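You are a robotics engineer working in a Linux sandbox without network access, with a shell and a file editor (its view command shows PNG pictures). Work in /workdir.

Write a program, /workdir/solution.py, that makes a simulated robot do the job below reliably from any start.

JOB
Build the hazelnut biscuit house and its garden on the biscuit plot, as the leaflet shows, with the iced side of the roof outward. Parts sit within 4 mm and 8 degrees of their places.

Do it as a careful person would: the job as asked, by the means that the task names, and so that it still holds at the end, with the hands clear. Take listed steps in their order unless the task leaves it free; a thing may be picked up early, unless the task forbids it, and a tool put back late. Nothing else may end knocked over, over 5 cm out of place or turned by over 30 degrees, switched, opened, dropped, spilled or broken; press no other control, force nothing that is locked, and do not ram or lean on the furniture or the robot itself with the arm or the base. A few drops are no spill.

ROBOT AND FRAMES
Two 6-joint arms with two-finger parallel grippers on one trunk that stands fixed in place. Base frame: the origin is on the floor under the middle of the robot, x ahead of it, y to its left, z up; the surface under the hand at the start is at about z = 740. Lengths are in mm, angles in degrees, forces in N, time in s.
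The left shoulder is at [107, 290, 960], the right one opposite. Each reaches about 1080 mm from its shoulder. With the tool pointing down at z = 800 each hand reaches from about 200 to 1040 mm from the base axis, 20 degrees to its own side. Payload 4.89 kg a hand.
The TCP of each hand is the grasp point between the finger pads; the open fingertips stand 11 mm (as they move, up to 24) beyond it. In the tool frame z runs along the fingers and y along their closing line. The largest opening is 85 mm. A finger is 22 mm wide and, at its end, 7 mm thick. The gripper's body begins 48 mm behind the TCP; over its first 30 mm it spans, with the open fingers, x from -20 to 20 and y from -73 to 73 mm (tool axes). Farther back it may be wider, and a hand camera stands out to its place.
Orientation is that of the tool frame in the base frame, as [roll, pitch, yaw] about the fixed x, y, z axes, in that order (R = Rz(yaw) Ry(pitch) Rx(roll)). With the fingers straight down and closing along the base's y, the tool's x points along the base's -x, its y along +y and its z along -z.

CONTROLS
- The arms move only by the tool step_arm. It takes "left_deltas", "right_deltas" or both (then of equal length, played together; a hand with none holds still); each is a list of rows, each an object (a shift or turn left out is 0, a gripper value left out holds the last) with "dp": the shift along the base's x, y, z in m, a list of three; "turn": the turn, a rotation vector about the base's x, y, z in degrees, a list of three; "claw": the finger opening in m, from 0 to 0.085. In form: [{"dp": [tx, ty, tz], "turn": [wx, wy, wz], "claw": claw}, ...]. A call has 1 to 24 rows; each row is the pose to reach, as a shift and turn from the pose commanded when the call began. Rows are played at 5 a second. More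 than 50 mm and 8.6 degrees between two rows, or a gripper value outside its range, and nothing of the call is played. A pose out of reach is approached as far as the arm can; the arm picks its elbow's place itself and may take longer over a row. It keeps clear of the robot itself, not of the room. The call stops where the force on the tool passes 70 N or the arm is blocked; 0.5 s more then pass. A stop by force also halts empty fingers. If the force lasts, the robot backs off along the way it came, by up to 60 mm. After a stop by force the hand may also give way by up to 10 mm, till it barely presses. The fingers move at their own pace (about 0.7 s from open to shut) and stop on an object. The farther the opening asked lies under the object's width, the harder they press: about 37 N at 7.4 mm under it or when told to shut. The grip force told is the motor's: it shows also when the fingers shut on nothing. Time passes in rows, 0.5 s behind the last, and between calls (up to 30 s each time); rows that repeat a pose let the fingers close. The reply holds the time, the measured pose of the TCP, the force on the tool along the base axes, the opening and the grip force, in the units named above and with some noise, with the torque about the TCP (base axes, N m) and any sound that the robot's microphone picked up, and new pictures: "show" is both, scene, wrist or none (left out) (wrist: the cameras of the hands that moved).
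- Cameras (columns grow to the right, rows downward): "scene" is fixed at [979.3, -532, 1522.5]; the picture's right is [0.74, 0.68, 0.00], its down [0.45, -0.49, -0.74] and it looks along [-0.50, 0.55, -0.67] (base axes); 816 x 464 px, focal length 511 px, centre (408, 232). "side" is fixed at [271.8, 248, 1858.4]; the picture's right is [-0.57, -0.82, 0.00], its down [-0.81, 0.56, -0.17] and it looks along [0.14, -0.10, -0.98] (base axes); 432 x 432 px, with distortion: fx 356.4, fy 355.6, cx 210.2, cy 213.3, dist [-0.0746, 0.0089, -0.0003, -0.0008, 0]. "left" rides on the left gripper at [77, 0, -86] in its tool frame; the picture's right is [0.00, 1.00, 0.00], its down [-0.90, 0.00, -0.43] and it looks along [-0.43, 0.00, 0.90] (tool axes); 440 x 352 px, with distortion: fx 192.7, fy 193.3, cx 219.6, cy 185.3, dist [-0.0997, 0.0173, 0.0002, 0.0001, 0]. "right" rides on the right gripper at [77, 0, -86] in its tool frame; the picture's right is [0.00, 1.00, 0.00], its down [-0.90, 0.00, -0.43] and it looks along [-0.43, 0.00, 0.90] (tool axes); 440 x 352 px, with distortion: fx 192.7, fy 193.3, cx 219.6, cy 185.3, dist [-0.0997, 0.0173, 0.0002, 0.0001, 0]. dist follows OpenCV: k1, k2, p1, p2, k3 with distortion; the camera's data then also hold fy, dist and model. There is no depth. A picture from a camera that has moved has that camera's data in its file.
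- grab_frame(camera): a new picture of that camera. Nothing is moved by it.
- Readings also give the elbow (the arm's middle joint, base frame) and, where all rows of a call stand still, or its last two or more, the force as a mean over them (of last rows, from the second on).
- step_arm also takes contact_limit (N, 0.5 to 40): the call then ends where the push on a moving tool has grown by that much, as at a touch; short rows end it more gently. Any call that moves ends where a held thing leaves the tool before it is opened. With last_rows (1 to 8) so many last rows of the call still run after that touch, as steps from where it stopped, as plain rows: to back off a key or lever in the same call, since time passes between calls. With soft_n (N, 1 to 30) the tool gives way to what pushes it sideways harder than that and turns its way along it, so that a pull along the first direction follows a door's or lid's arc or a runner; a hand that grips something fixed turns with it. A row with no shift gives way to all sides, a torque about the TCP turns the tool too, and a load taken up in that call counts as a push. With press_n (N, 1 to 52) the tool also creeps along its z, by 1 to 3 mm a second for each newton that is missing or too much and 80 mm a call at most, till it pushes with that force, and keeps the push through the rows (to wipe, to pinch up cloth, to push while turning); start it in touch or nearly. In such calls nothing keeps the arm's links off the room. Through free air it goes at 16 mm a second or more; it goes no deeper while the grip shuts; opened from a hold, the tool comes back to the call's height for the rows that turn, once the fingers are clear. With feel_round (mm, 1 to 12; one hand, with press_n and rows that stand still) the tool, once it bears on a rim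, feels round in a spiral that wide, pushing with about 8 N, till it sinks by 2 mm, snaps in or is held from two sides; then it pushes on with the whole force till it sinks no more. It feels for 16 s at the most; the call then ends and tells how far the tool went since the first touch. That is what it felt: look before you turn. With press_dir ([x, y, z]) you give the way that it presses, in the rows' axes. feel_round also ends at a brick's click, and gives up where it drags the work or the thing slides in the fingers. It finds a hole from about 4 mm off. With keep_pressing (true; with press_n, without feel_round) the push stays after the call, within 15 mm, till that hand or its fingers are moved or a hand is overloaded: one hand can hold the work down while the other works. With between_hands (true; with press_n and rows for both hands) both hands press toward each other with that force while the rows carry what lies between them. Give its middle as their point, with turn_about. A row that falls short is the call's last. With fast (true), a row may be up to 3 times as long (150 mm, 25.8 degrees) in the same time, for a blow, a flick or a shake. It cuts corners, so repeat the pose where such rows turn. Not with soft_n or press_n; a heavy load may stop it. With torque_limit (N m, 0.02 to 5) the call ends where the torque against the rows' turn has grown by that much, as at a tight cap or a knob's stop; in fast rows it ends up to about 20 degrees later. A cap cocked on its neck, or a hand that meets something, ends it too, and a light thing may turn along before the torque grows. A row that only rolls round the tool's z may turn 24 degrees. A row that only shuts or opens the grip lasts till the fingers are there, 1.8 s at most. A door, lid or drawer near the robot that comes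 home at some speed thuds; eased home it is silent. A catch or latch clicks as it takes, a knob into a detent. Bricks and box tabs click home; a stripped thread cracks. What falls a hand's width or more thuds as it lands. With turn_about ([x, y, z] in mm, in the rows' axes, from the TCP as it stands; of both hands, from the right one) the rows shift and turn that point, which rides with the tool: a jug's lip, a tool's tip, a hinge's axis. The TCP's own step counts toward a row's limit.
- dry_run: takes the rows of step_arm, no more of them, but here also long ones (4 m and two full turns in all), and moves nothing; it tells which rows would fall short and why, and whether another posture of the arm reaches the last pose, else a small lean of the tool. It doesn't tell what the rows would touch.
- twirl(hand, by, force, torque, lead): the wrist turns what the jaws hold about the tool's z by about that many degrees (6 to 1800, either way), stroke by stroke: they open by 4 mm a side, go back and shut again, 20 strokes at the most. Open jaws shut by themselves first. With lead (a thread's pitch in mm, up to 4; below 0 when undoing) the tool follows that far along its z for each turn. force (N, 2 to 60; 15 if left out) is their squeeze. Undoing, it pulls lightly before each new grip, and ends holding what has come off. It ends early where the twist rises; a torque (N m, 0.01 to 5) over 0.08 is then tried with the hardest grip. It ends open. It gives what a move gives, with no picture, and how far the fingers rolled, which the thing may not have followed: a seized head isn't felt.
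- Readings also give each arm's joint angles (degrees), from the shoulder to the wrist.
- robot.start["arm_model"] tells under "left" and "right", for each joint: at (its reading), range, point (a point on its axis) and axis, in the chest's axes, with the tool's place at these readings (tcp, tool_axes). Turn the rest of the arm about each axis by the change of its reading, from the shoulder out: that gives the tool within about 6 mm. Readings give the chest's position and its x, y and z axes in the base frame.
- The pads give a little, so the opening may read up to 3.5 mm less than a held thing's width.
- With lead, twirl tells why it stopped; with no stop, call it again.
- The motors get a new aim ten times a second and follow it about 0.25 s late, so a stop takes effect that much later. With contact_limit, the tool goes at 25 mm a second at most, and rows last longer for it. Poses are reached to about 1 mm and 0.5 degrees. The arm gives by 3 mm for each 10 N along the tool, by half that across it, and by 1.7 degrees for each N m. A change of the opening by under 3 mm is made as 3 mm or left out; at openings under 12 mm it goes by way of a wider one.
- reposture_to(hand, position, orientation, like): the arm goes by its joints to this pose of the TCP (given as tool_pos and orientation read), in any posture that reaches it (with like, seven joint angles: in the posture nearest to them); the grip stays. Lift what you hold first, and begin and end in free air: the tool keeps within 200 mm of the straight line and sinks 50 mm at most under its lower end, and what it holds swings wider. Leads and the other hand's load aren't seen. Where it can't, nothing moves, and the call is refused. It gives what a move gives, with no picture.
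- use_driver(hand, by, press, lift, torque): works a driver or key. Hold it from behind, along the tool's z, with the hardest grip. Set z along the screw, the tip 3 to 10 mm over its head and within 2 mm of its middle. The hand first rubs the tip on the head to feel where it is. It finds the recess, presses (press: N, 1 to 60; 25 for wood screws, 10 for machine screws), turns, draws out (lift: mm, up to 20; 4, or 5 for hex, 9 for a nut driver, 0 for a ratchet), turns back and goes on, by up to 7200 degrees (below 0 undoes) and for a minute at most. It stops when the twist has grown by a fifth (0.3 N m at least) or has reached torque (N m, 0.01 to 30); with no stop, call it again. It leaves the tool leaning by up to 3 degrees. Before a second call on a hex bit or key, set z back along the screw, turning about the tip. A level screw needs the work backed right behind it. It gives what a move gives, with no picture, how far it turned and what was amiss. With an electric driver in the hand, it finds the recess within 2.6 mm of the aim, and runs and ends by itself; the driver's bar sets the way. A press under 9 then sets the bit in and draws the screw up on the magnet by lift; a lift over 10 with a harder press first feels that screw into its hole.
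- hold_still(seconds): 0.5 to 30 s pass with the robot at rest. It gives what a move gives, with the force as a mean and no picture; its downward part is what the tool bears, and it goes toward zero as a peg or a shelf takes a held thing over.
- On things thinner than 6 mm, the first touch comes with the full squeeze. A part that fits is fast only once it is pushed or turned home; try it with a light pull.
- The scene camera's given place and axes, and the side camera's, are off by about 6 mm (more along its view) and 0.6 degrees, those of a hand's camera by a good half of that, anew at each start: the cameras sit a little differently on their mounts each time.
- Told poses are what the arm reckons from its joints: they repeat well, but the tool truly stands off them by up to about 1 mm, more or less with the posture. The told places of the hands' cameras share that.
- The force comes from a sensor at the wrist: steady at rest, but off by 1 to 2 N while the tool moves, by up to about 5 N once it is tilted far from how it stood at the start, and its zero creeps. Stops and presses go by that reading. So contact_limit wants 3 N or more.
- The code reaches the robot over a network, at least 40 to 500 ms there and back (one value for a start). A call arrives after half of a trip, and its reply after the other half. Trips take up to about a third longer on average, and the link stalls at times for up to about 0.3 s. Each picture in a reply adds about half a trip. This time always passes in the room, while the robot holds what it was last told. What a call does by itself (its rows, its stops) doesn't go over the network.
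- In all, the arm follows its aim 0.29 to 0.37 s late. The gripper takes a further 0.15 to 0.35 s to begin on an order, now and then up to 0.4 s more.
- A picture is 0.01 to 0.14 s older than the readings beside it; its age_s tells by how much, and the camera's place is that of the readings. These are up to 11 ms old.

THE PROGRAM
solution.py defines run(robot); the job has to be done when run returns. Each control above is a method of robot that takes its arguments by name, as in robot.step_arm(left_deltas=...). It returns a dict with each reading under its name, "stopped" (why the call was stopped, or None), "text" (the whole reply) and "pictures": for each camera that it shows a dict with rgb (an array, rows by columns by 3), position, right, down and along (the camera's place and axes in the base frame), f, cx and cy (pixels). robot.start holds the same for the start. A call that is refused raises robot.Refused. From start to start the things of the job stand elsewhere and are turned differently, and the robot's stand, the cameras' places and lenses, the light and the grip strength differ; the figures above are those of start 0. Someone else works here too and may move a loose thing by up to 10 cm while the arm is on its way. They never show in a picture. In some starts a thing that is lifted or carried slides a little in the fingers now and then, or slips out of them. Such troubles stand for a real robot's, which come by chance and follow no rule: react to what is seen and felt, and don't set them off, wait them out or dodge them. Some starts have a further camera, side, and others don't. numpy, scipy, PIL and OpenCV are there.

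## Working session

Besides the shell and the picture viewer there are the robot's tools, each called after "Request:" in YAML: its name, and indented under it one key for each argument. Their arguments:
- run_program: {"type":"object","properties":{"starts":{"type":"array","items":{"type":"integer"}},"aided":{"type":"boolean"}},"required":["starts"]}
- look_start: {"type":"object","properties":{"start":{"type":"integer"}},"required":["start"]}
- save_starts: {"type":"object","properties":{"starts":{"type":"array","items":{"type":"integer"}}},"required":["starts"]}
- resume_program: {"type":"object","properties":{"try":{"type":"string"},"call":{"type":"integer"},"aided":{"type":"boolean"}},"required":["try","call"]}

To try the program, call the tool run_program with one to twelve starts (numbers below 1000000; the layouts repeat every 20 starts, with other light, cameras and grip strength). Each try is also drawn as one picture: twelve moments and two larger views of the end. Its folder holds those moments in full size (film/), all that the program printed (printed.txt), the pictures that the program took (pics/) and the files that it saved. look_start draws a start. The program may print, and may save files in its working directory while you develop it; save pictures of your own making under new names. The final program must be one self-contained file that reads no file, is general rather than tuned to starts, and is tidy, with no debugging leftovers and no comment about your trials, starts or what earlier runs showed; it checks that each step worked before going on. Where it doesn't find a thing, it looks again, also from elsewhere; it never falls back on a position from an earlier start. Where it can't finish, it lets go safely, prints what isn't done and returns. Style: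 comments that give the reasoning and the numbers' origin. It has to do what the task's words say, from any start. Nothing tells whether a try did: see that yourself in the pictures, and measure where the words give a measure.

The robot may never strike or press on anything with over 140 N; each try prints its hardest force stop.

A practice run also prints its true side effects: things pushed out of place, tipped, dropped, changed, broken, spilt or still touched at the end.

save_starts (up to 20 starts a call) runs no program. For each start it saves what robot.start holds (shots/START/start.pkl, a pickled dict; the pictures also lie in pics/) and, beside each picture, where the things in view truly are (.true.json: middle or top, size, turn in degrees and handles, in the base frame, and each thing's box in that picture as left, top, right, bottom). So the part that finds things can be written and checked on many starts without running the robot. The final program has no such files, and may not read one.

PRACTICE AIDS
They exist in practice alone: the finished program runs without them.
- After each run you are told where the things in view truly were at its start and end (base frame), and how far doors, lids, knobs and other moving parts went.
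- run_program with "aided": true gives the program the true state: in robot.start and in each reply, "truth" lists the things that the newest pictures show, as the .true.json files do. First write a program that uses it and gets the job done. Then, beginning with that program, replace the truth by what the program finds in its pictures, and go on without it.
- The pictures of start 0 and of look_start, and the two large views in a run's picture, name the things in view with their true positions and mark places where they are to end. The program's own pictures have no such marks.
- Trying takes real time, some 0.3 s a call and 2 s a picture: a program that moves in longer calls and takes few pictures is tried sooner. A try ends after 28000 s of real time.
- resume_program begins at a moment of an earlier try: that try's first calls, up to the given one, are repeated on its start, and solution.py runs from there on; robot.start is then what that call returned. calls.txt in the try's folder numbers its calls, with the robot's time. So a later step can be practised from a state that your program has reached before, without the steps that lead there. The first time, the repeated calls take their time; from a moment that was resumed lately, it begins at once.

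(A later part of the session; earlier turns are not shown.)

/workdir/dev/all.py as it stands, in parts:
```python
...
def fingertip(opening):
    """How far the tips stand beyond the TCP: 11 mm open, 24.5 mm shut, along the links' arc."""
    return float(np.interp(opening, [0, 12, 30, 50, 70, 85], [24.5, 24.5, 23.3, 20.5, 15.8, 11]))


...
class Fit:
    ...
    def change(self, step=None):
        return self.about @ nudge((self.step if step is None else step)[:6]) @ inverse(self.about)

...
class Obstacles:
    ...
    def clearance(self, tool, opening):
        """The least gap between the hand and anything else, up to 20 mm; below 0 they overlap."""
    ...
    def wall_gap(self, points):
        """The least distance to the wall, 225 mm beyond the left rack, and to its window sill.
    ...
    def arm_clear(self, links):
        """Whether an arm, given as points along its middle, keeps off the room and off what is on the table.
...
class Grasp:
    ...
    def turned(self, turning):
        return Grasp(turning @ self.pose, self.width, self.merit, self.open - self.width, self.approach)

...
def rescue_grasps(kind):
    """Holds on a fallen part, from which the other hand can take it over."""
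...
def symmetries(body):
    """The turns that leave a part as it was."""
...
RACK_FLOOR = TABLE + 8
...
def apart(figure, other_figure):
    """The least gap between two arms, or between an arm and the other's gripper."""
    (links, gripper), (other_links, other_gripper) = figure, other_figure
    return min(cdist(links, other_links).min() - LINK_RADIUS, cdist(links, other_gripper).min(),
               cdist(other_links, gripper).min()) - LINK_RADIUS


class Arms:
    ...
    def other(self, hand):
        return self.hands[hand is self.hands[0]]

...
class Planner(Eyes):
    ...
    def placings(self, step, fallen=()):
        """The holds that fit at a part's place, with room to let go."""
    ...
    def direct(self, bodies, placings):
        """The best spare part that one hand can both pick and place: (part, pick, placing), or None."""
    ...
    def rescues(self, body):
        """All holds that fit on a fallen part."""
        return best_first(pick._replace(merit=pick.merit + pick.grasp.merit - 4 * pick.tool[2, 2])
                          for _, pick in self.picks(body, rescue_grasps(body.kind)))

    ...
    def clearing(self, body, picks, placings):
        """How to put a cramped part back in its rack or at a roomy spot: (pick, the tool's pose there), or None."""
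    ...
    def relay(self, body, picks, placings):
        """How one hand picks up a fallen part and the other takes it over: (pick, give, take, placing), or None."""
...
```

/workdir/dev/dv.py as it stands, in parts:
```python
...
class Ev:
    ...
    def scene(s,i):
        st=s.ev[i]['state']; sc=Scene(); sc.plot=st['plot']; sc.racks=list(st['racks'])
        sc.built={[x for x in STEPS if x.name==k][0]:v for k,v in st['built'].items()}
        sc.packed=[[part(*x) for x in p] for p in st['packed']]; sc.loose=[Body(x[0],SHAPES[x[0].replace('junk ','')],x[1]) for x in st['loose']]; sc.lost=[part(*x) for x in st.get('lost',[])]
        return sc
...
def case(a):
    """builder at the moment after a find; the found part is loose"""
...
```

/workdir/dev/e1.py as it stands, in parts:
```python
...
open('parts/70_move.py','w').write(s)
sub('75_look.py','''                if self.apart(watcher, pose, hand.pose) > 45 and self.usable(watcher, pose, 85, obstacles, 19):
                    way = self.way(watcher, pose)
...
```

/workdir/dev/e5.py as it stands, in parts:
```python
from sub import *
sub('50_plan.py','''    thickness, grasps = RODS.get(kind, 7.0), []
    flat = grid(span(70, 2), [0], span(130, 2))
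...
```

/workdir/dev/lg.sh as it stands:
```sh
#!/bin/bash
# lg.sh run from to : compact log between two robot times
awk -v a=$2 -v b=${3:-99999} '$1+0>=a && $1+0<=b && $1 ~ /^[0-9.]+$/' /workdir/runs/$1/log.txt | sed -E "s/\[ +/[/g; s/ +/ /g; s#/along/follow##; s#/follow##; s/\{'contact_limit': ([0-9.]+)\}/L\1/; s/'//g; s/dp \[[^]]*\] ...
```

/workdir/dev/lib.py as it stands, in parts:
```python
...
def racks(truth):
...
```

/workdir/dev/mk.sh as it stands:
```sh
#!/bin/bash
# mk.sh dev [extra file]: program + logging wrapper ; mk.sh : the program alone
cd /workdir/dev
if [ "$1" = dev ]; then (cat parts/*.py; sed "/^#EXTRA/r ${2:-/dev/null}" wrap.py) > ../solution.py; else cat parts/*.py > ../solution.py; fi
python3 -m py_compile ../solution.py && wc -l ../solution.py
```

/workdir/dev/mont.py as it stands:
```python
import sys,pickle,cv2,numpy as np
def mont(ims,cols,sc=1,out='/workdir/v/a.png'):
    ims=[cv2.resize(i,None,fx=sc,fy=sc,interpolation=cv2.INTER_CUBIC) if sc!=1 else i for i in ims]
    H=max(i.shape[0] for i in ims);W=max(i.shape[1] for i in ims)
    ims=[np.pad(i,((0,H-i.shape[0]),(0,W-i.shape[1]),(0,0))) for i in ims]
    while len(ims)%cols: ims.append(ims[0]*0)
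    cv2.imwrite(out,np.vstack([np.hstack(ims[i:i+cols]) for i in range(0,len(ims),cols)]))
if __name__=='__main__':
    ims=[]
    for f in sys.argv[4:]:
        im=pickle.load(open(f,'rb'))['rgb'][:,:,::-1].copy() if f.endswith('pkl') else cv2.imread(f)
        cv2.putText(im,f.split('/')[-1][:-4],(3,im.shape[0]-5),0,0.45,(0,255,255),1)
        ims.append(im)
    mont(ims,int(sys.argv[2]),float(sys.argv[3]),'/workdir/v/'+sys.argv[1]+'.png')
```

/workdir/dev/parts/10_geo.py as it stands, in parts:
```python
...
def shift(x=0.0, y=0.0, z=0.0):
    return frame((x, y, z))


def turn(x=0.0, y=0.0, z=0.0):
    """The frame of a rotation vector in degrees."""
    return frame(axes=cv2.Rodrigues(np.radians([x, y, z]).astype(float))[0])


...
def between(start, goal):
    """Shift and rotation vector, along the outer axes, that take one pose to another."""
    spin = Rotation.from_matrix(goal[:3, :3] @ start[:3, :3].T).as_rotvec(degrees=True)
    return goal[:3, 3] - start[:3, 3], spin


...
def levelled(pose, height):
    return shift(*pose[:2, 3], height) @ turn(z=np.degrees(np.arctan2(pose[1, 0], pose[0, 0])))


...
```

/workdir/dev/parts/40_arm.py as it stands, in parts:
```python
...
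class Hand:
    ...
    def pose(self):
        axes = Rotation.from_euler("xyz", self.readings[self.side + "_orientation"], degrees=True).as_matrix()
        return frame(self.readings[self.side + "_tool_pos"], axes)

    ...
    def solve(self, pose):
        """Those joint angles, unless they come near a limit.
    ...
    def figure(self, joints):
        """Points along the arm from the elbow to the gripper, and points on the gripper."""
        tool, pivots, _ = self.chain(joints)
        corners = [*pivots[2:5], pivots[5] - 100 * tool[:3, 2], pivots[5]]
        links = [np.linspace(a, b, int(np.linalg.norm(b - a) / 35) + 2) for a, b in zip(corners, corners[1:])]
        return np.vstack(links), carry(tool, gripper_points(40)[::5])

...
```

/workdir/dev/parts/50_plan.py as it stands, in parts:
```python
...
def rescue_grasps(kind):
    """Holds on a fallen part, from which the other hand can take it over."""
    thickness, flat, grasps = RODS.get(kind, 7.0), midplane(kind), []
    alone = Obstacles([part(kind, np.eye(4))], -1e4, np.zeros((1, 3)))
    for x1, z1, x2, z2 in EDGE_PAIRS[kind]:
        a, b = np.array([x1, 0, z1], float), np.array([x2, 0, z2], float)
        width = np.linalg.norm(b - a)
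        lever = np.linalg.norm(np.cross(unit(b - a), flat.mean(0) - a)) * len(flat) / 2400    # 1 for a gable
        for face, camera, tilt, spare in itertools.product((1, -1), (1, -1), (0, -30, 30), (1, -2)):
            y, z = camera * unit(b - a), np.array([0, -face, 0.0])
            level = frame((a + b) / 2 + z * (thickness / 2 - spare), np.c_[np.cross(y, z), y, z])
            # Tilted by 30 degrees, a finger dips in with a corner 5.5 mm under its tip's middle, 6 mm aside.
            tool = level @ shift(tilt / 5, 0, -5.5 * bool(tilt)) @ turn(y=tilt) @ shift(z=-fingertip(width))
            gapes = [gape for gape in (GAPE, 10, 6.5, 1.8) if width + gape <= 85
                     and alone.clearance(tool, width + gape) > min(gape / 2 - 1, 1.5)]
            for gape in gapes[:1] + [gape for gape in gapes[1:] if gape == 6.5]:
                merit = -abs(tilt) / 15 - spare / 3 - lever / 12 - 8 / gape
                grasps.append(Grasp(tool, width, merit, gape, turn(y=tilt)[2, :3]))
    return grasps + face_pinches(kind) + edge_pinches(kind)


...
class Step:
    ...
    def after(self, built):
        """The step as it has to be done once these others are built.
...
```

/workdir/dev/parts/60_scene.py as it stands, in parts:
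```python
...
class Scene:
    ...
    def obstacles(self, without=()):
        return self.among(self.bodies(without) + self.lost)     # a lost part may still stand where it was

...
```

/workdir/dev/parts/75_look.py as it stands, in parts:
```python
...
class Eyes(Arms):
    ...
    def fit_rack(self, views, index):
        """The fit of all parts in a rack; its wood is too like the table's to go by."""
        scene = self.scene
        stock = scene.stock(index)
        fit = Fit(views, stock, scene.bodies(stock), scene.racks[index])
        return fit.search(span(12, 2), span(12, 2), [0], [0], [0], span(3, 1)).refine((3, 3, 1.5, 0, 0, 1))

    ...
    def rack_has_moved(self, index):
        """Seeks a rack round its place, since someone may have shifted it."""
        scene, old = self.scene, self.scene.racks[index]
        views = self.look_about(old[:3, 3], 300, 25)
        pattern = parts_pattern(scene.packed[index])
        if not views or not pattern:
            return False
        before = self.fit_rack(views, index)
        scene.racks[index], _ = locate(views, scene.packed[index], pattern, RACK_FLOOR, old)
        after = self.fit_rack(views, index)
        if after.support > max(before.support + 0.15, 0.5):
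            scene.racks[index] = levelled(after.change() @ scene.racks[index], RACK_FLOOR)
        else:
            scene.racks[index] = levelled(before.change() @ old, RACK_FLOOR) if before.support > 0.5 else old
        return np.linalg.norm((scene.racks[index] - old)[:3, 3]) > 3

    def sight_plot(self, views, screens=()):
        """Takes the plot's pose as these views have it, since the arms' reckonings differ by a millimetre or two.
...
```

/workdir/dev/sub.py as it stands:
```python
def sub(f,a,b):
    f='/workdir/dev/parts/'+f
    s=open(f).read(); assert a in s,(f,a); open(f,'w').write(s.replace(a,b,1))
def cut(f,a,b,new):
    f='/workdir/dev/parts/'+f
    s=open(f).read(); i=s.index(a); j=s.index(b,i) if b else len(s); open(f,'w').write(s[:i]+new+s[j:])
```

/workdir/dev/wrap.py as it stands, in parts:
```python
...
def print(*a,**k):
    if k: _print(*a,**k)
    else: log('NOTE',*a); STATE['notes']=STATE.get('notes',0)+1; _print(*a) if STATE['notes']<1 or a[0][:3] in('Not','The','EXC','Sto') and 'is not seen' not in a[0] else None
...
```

```bash
cd /workdir/dev; cat > t.py <<'E'
from dv import *
E,b,body,step=case('041s204:84')
sc=b.scene
ob=sc.obstacles([body])
gs=rescue_grasps('foot')
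seen=set()
for given,flip in itertools.product(gs,symmetries(body)):
    grasp=given.turned(flip); tool=body.pose@grasp.pose
    if tool[2,2]>-0.45: continue
    if ob.clearance(tool,grasp.width)<0.3: continue
    key=tuple(np.round(np.r_[tool[:3,2],tool[:3,1]],1))
    if key in seen: continue
    seen.add(key)
    for h in b.hands:
        j=h.solve(tool)
        if j is None: print(h.side,key,'no reach'); continue
        f=h.figure(j)
        print(h.side,np.array(key),'j',j,'wall',round(ob.wall_gap(f[0])),'clear',ob.arm_clear(f[0]),'apart',round(apart(f,b.other(h).resting)),'maxy',f[0][f[0][:,1].argmax()])
E
python t.py; sed -n 62,141p parts/40_arm.py; sed -n 11,90p parts/60_scene.py
```

```text
right (np.float64(0.0), np.float64(0.1), np.float64(-1.0), np.float64(1.0), np.float64(-0.2), np.float64(-0.0)) no reach
left [ 0.   0.1 -1.   1.  -0.2 -0. ] j [  -6.23   29.54  116.75  148.28   96.61 -109.78] wall 63 clear False apart 670 maxy [ 485.39  459.33 1003.54]
right (np.float64(0.0), np.float64(0.1), np.float64(-1.0), np.float64(-1.0), np.float64(0.2), np.float64(0.0)) no reach
left [ 0.   0.1 -1.  -1.   0.2  0. ] j [ -6.22  29.63 116.82 148.4   96.59  70.26] wall 63 clear False apart 670 maxy [ 485.11  459.18 1002.7 ]
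right (np.float64(-0.2), np.float64(-0.8), np.float64(-0.6), np.float64(-1.0), np.float64(0.2), np.float64(0.0)) no reach
left [-0.2 -0.8 -0.6 -1.   0.2  0. ] j [-26.72  40.65 101.29 101.11  52.46  35.67] wall -69 clear False apart 812 maxy [526.38 646.78 973.73]
right (np.float64(-0.1), np.float64(-0.4), np.float64(-0.9), np.float64(1.0), np.float64(-0.2), np.float64(-0.0)) no reach
left [-0.1 -0.4 -0.9  1.  -0.2 -0. ] j [ -16.55   29.91  112.65  130.21   70.27 -122.  ] wall 37 clear False apart 745 maxy [ 493.67  541.42 1017.11]
right (np.float64(-0.2), np.float64(-0.8), np.float64(-0.6), np.float64(1.0), np.float64(-0.2), np.float64(-0.0)) no reach
left [-0.2 -0.8 -0.6  1.  -0.2 -0. ] j [ -25.28   38.81  102.94  101.76   51.45 -142.97] wall -53 clear False apart 801 maxy [523.37 631.01 983.27]
right (np.float64(-0.1), np.float64(-0.4), np.float64(-0.9), np.float64(-1.0), np.float64(0.2), np.float64(0.0)) no reach
left [-0.1 -0.4 -0.9 -1.   0.2  0. ] j [-16.54  29.92 112.65 130.22  70.28  57.99] wall 37 clear False apart 745 maxy [ 493.71  541.36 1016.98]
class Hand:
    """One arm with its gripper and camera.  All moves are reckoned from the measured pose."""

    def __init__(self, robot, side, readings):
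        self.robot, self.side, self.readings = robot, side, readings
        self.sign = 1 if side == "left" else -1
        self.mount, self.tint = np.eye(4), np.zeros(2)
        self.load = None                            # the held part, posed in the tool frame
        self.home, self.firmness = None, 0.0        # the pose at which it was gripped, and the squeeze then
        model = robot.start["arm_model"][side]
        self.real = [k for k, axis in enumerate(model["axis"]) if any(axis)]
        self.at, self.ranges, self.pivots, self.axes = (
            np.array(model[key], float)[self.real] for key in ("at", "range", "point", "axis"))
        self.chest = frame(readings["chest position"], np.array(readings["chest axes"], float).T)
        self.tool = frame(model["tcp"], np.array(model["tool_axes"], float).T)
        self.rest = self.resting = None
        self.rest_at(PARKING)

    def rest_at(self, aside):
        """Sets where the hand parks: high beside the trunk, out of the other arm's way and out of its pictures."""
        self.rest = stance_poses([350, aside * self.sign, TABLE + 360, 0, 0, 0])[0]
        self.resting = self.figure(self.reach(self.rest))

    @property
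    def pose(self):
        axes = Rotation.from_euler("xyz", self.readings[self.side + "_orientation"], degrees=True).as_matrix()
        return frame(self.readings[self.side + "_tool_pos"], axes)

    @property
    def opening(self):
        return self.readings[self.side + "_gripper_width"]

    @property
    def squeeze(self):
        return self.readings[self.side + "_gripper_force"]

    @property
    def joints(self):
        return np.array(self.readings[self.side + "_joint angles"], float)[self.real]

    @property
    def parked(self):
        return np.linalg.norm((self.pose - self.rest)[:3, 3]) < 20

    def chain(self, joints):
        """The tool's pose, and a point on each joint's axis with that axis."""
        pose, pivots, axes = self.chest, [], []
        for pivot, axis, angle in zip(self.pivots, self.axes, joints - self.at):
            pivots.append(carry(pose, pivot))
            axes.append(pose[:3, :3] @ axis)
            spin = turn(*(axis * angle))
            pose = pose @ frame(pivot - spin[:3, :3] @ pivot, spin[:3, :3])
        return pose @ self.tool, np.array(pivots), np.array(axes)

    def reach(self, pose):
        """Joint angles for a pose in the start's posture, or None; a radian of turn counts as 300 mm."""
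        joints = self.at.copy()
        for _ in range(30):
            tool, pivots, axes = self.chain(joints)
            spin = cv2.Rodrigues(pose[:3, :3] @ tool[:3, :3].T)[0].ravel()
            miss = np.append((pose[:3, 3] - tool[:3, 3]) / 300, spin)
            if abs(miss).max() < 0.004:
                joints[5] = (joints[5] + 180) % 360 - 180
                return joints
            slopes = np.hstack([np.cross(axes, tool[:3, 3] - pivots) / 300, axes]).T
            step = np.degrees(np.linalg.solve(slopes.T @ slopes + 1e-3 * np.eye(6), slopes.T @ miss))
            joints = joints + step / max(1.0, abs(step[:5]).max() / 25, abs(step[5]) / 60)
        return None

    def solve(self, pose):
        """Those joint angles, unless they come near a limit.

        The arm is unsteady with the elbow stretched or the wrist's axes in line, and it meets
        itself with the elbow folded or the shoulder far back.
        """
        joints = self.reach(pose)
        if joints is None or (joints < self.ranges[:, 0] + 2.5).any() or (joints > self.ranges[:, 1] - 2.5).any():
            return None
        return joints if 10 < joints[2] < 152 and 22 < abs(joints[4]) < 158 and joints[1] > -50 else None

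class Scene:
    """The plot with what is built on it, the racks, and the parts still to be used."""

    def __init__(self):
        self.plot = None
        self.built = {}                     # step: the part's pose in the plot's frame
        self.racks = [None] * len(RACKS)
        self.packed = [[part(kind, pose) for kind, pose in parts] for parts, _ in RACKS]   # in the racks' frames
        self.loose = []                     # parts that are in no rack and in no place
        self.lost = []                      # parts to be searched for, as they were last believed to be

    @property
    def step(self):
        """The leaflet's first step that is not done, or None."""
        return next((step for step in STEPS if step not in self.built), None)

    def ground(self):
        return [Body("plot", BISCUIT, self.plot), Body("board", BOARD, self.plot)]

    def house(self):
        return [part(step.kind, self.plot @ pose) for step, pose in self.built.items()]

    def stock(self, index):
        return [body.at(self.racks[index] @ body.pose) for body in self.packed[index]]

    def wood(self, index):
        return [Body("rack", shape, self.racks[index]) for shape in RACKS[index][1]]

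    def spares(self):
        found = [index for index, pose in enumerate(self.racks) if pose is not None]
        return [body for index in found for body in self.stock(index)] + self.loose

    def bodies(self, without=()):
        found = [index for index, pose in enumerate(self.racks) if pose is not None]
        bodies = self.spares() + [body for index in found for body in self.wood(index)]
        if self.plot is not None:
            bodies += self.ground() + self.house()
        return [a for a in bodies if not any(a.shape is b.shape and np.allclose(a.pose, b.pose) for b in without)]

    def obstacles(self, without=()):
        return self.among(self.bodies(without) + self.lost)     # a lost part may still stand where it was

    def among(self, bodies):
        return Obstacles(bodies, TABLE, self.boards())

    def rack_of(self, body):
        """The index of the rack that holds a spare part and its entry there, or (None, None)."""
        for index, pose in enumerate(self.racks):
            for entry in self.packed[index] if pose is not None else []:
                if entry.kind == body.kind and np.allclose(pose @ entry.pose, body.pose):
                    return index, entry
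        return None, None

    def take(self, body):
        index, entry = self.rack_of(body)
        if entry is not None:
            self.packed[index].remove(entry)
        elif body in self.loose:
            self.loose.remove(body)

    def mislay(self, body):
        self.take(body)
        self.lost.append(body)

    def slots(self, kind):
        """The parts of a kind as they were packed."""
        return [part(kind, rack @ pose) for rack, (parts, _) in zip(self.racks, RACKS)
                for name, pose in parts if name == kind]

    def haunts(self, kind):
        """Where a part that slips easily ends: in or on a place of its kind, or back in its rack."""
        return self.slots(kind) + [part(kind, self.plot @ shift(*step.way_out * out) @ step.place) for step in STEPS
                                   if step.kind == kind and step not in self.built for out in {0, step.entry}]

    def boards(self):
        """The corners of the plot and the racks."""
        boards = self.ground()[1:] + [self.wood(index)[0] for index in range(len(RACKS))]
        return np.vstack([carry(b.pose, np.c_[b.shape.loops[0], np.zeros(4)]) for b in boards])
```

```bash
cd /workdir/dev; cat > t.py <<'E'
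from sub import *
sub('75_look.py','''        after = self.fit_rack(views, index)
        if after.support > max(before.support + 0.15, 0.5):
            scene.racks[index] = levelled(after.change() @ scene.racks[index], RACK_FLOOR)
        else:
            scene.racks[index] = levelled(before.change() @ old, RACK_FLOOR) if before.support > 0.5 else old
        return np.linalg.norm((scene.racks[index] - old)[:3, 3]) > 3
''','''        after = self.fit_rack(views, index)
        if after.support > max(before.support + 0.15, 0.5):
            new = levelled(after.change() @ scene.racks[index], RACK_FLOOR)
        else:
            new = levelled(before.change() @ old, RACK_FLOOR) if before.support > 0.5 else old
        scene.racks[index] = new if np.linalg.norm(np.hstack(between(old, new))) > 3 else old
        return scene.racks[index] is new and new is not old
''')
sub('50_plan.py','''itertools.product((1, -1), (1, -1), (0, -30, 30), (1, -2)):''','''itertools.product((1, -1), (1, -1), (0, -30, 30, -48, 48), (1, -2)):''')
sub('50_plan.py','''            # Tilted by 30 degrees, a finger dips in with a corner 5.5 mm under its tip's middle, 6 mm aside.
            tool = level @ shift(tilt / 5, 0, -5.5 * bool(tilt)) @ turn(y=tilt) @ shift(z=-fingertip(width))
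''','''            # A tilted finger dips in with a corner, 11 mm from its tip's middle, and grips some 6 mm aside.
            corner = shift(6 * np.sign(tilt), 0, -11 * abs(np.sin(np.radians(tilt))))
            tool = level @ corner @ turn(y=tilt) @ shift(z=-fingertip(width))
''')
E
python t.py; cat > t.py <<'E'
from dv import *
from collections import Counter
E,b,body,step=case('041s204:84')
t=time.time()
P=b.placings(step,[body]); print(len(P),Counter(p.hand.side for p in P))
R=b.rescues(body); print(len(R),Counter(p.hand.side for p in R),time.time()-t)
for r in R[:8]: print(r.hand.side,round(r.merit,1),r.grasp.width,r.tool[:3,2],r.tool[:3,0])
x=b.relay(body,R,P); print(x and (x[0].tool[:3,2],x[1].tool[:3,3],x[2].hand.side),time.time()-t)
E
python t.py; grep -n "def between" -A6 parts/10_geo.py
```

```text
86 Counter({'right': 47, 'left': 39})
64 Counter({'left': 32, 'right': 32}) 5.276146650314331
left 6.2 52.0 [ 0.09  0.41 -0.91] [0.21 0.88 0.42]
left 6.2 52.0 [ 0.09  0.41 -0.91] [-0.21 -0.88 -0.42]
left 6.2 52.0 [ 0.09  0.41 -0.91] [-0.21 -0.88 -0.42]
left 6.2 52.0 [ 0.09  0.41 -0.91] [0.21 0.88 0.42]
left 6.1 42.0 [ 0.09  0.41 -0.91] [0.21 0.88 0.42]
left 6.1 42.0 [ 0.09  0.41 -0.91] [-0.21 -0.88 -0.42]
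left 6.1 42.0 [ 0.09  0.41 -0.91] [-0.21 -0.88 -0.42]
left 6.1 42.0 [ 0.09  0.41 -0.91] [0.21 0.88 0.42]
None 6.633242845535278
60:def between(start, goal):
61-    """Shift and rotation vector, along the outer axes, that take one pose to another."""
62-    spin = Rotation.from_matrix(goal[:3, :3] @ start[:3, :3].T).as_rotvec(degrees=True)
63-    return goal[:3, 3] - start[:3, 3], spin
64-
65-
66-def moved(pose, by, spin=(0, 0, 0)):
```

```bash
cd /workdir/dev; python notes.py '041*' | grep -v ":$" | grep -v "^466 \|^2141 " | cut -c1-260
```

```text
041_start200
856 left side fence: SLIP F94(z752 y0.9) Rl41.0/0.,
1350 right gate post: The house and its garden are built
041_start202
985 right gate post: The house and its garden are built
041_start203
898 right gate post: The house and its garden are built
041_start204
041_start206
238 door: The door AMISS F50(z778 y0.0)
493 chimney: SLIP F78(z813 y0.0)
1004 left gate post: SLIP F136(z776 y0.0) SLIP F148(z789 y0.0) SLIP F161(z779 y0.0)
1282 right gate post: SLIP F173(z776 y0.0) The house and its garden are built
041_start207
941 right gate post: The house and its garden are built
041_start210
829 right gate post: The house and its garden are built
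041_start216
976 right gate post: The house and its garden are built
041_start217
800 right gate post: The house and its garden are built
041_start218
339 left roof panel: SLIP F58(z796 y0.0)
1021 right gate post: SLIP F135(z746 y0.5) R0 had to be slid to a better spot F145(z746 y0.8) R0 RELOC F157(z746 y1.0) may not lie as it was seen F167(z745 y1.0) Rl12.0/0., The house and its garden are built
041_start234
794 right gate post: The house and its garden are built
041_start235
795 right gate post: The house and its garden are built
```

```bash
cd /workdir/dev; cat >> t.py <<'E'
print(b.direct([body],P))
t=time.time();c=b.clearing(body,R,P);print(c and (c[0].hand.side,c[0].tool,c[1]),time.time()-t)
E
python t.py; W=150 ./lg.sh 041_start206 238 300 | head -50
```

```text
86 Counter({'right': 47, 'left': 39})
64 Counter({'left': 32, 'right': 32}) 5.44109845161438
left 6.2 52.0 [ 0.09  0.41 -0.91] [0.21 0.88 0.42]
left 6.2 52.0 [ 0.09  0.41 -0.91] [-0.21 -0.88 -0.42]
left 6.2 52.0 [ 0.09  0.41 -0.91] [-0.21 -0.88 -0.42]
left 6.2 52.0 [ 0.09  0.41 -0.91] [0.21 0.88 0.42]
left 6.1 42.0 [ 0.09  0.41 -0.91] [0.21 0.88 0.42]
left 6.1 42.0 [ 0.09  0.41 -0.91] [-0.21 -0.88 -0.42]
left 6.1 42.0 [ 0.09  0.41 -0.91] [-0.21 -0.88 -0.42]
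left 6.1 42.0 [ 0.09  0.41 -0.91] [0.21 0.88 0.42]
None 6.928480625152588
None
('left', array([[  0.21,   0.97,   0.09, 597.78],
       [  0.88,  -0.23,   0.41, 345.44],
       [  0.42,  -0.01,  -0.91, 775.21],
       [  0.  ,   0.  ,   0.  ,   1.  ]]), array([[ -0.74,   0.04,   0.67, 563.53],
       [  0.03,   1.  ,  -0.03, 285.85],
       [ -0.67,   0.  ,  -0.74, 791.07],
       [  0.  ,   0.  ,   0.  ,   1.  ]])) 6.51925253868103
 238.6 #148 picture 35 right build/close_views/views/view
 238.6 ===== door
 238.6 #149 r travel 19 -> [350.3 -429.9 1100.5] [179.9 0.2 179.6] F [0. -0.3 -0.6] w 85.2 0.1 
 244.6 #151 l views 19 -> [374.4 256.8 834.2] [-179.9 -22.1 86.3] F [0.2 1.1 -0.2] w 21.2 0.0 
 249.4 #152 picture 36 left seize/close_views/views/view
 249.4 #154 l views 5 -> [464.2 250.9 834.1] [179.8 -21.9 86.6] F [0.3 1.2 -0.5] w 21.2 0.1 
 251.7 #155 picture 37 left seize/close_views/views/view
 251.7 #156 l travel 6 -> [421.8 295.6 828.7] [-179.9 -22. 86.4] F [0.1 1.4 -0.2] w 21.2 0.1 
 254.0 #157 l close_on/feel 11 L4 -> [422.9 309.5 791.2] [-179.9 -22. 86.4] F [-0.5 1.1 0. ] w 21.2 0.1 
 257.0 #158 l grip/fingers 2 -> [422.8 309.3 791. ] [180. -22. 86.4] F [0.2 1.2 -0.6] w 6.8 0.2 
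 258.8 #159 l grip/fingers 2 -> [422.8 309.3 791. ] [180. -22. 86.4] F [0.3 1.2 -0.6] w 14.0 0.1 
 260.2 #160 l grip/fingers 2 -> [422.8 309.3 791. ] [180. -22. 86.4] F [-0.1 1. -0.4] w 6.8 2.3 
 261.9 #161 l grip/fingers 2 -> [422.8 309.3 791. ] [180. -22. 86.4] F [-0.2 1.5 -0.1] w 14.0 0.1 
 263.4 #162 l grip/fingers 2 -> [422.8 309.3 791. ] [180. -22. 86.4] F [0.1 0.7 -0.3] w 6.8 1.8 
 264.9 #163 l grip/fingers 2 -> [422.8 309.3 791. ] [180. -22. 86.4] F [-0.4 1.3 0. ] w 14.0 0.1 
 266.5 #164 l grip/fingers 2 -> [422.8 309.3 791. ] [180. -22. 86.4] F [0.6 1.5 -0.4] w 6.8 19.4 
 268.3 #165 l straight 5 -> [422.2 310. 835.8] [180. -22. 86.4] F [0.2 1.4 -0.3] w 6.8 19.1 
 270.1 #166 l bring 24 -> [468.7 -10.6 878.4] [-179.9 -21.8 79.8] F [0.3 1.2 -0.2] w 6.8 19.6 
 275.9 #167 l bring 3 -> [467.9 -11.4 839.7] [179.9 -22.2 79.9] F [1.1 1. -0.1] w 6.8 19.3 
 277.3 #168 picture 38 left run/work/build/view
 277.3 #169 l insert/feel 19 L3 -> [466. -9.3 793.9] [179.9 -22.2 79.4] F [-0.3 1.5 0.9] w 6.8 20.0 TOUCH 19
 282.6 #170 l let_go/fingers 2 -> [466. -9.3 793.9] [179.9 -22.2 79.4] F [0.4 1.7 -0.1] w 14.4 0.1 
 284.2 #171 l straight 7 -> [462.6 -25.2 834.2] [179.9 -22.1 79.4] F [0.6 1.5 -0.6] w 14.4 0.1 
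 286.4 #173 l views 6 -> [412.1 -55.5 836. ] [179.9 -22.2 79.4] F [0.7 1.3 -0.6] w 21.2 0.1 
 288.6 #174 picture 39 left build/close_views/views/view
 288.6 #176 l views 5 -> [499.7 -71.6 836.7] [179.9 -22.2 79.4] F [0.3 1.1 -0.1] w 21.2 0.1 
 290.8 #177 picture 40 left build/close_views/views/view
 290.8 NOTE The door is not seen at its place.
 290.8 #179 l views 18 -> [509.8 0.1 941.7] [-180. 0. -179.8] F [-0.2 -0.8 -0.2] w 84.8 0.1 
 295.9 #180 picture 41 left find/look_about/views/view
 295.9 #182 l views 7 -> [509. -90.2 917.4] [150.1 0. -180. ] F [0.6 0.5 -1.1] w 84.8 0.1 
 298.5 #183 picture 42 left find/look_about/views/view
 298.5 #185 l views 8 -> [595.2 0.2 896.5] [-179.8 -29.7 179.8] F [-1.5 -1.6 -0.8] w 84.8 0.0 
```

```bash
cd /workdir/dev; ./mk.sh dev
```

```text
2627 ../solution.py
```

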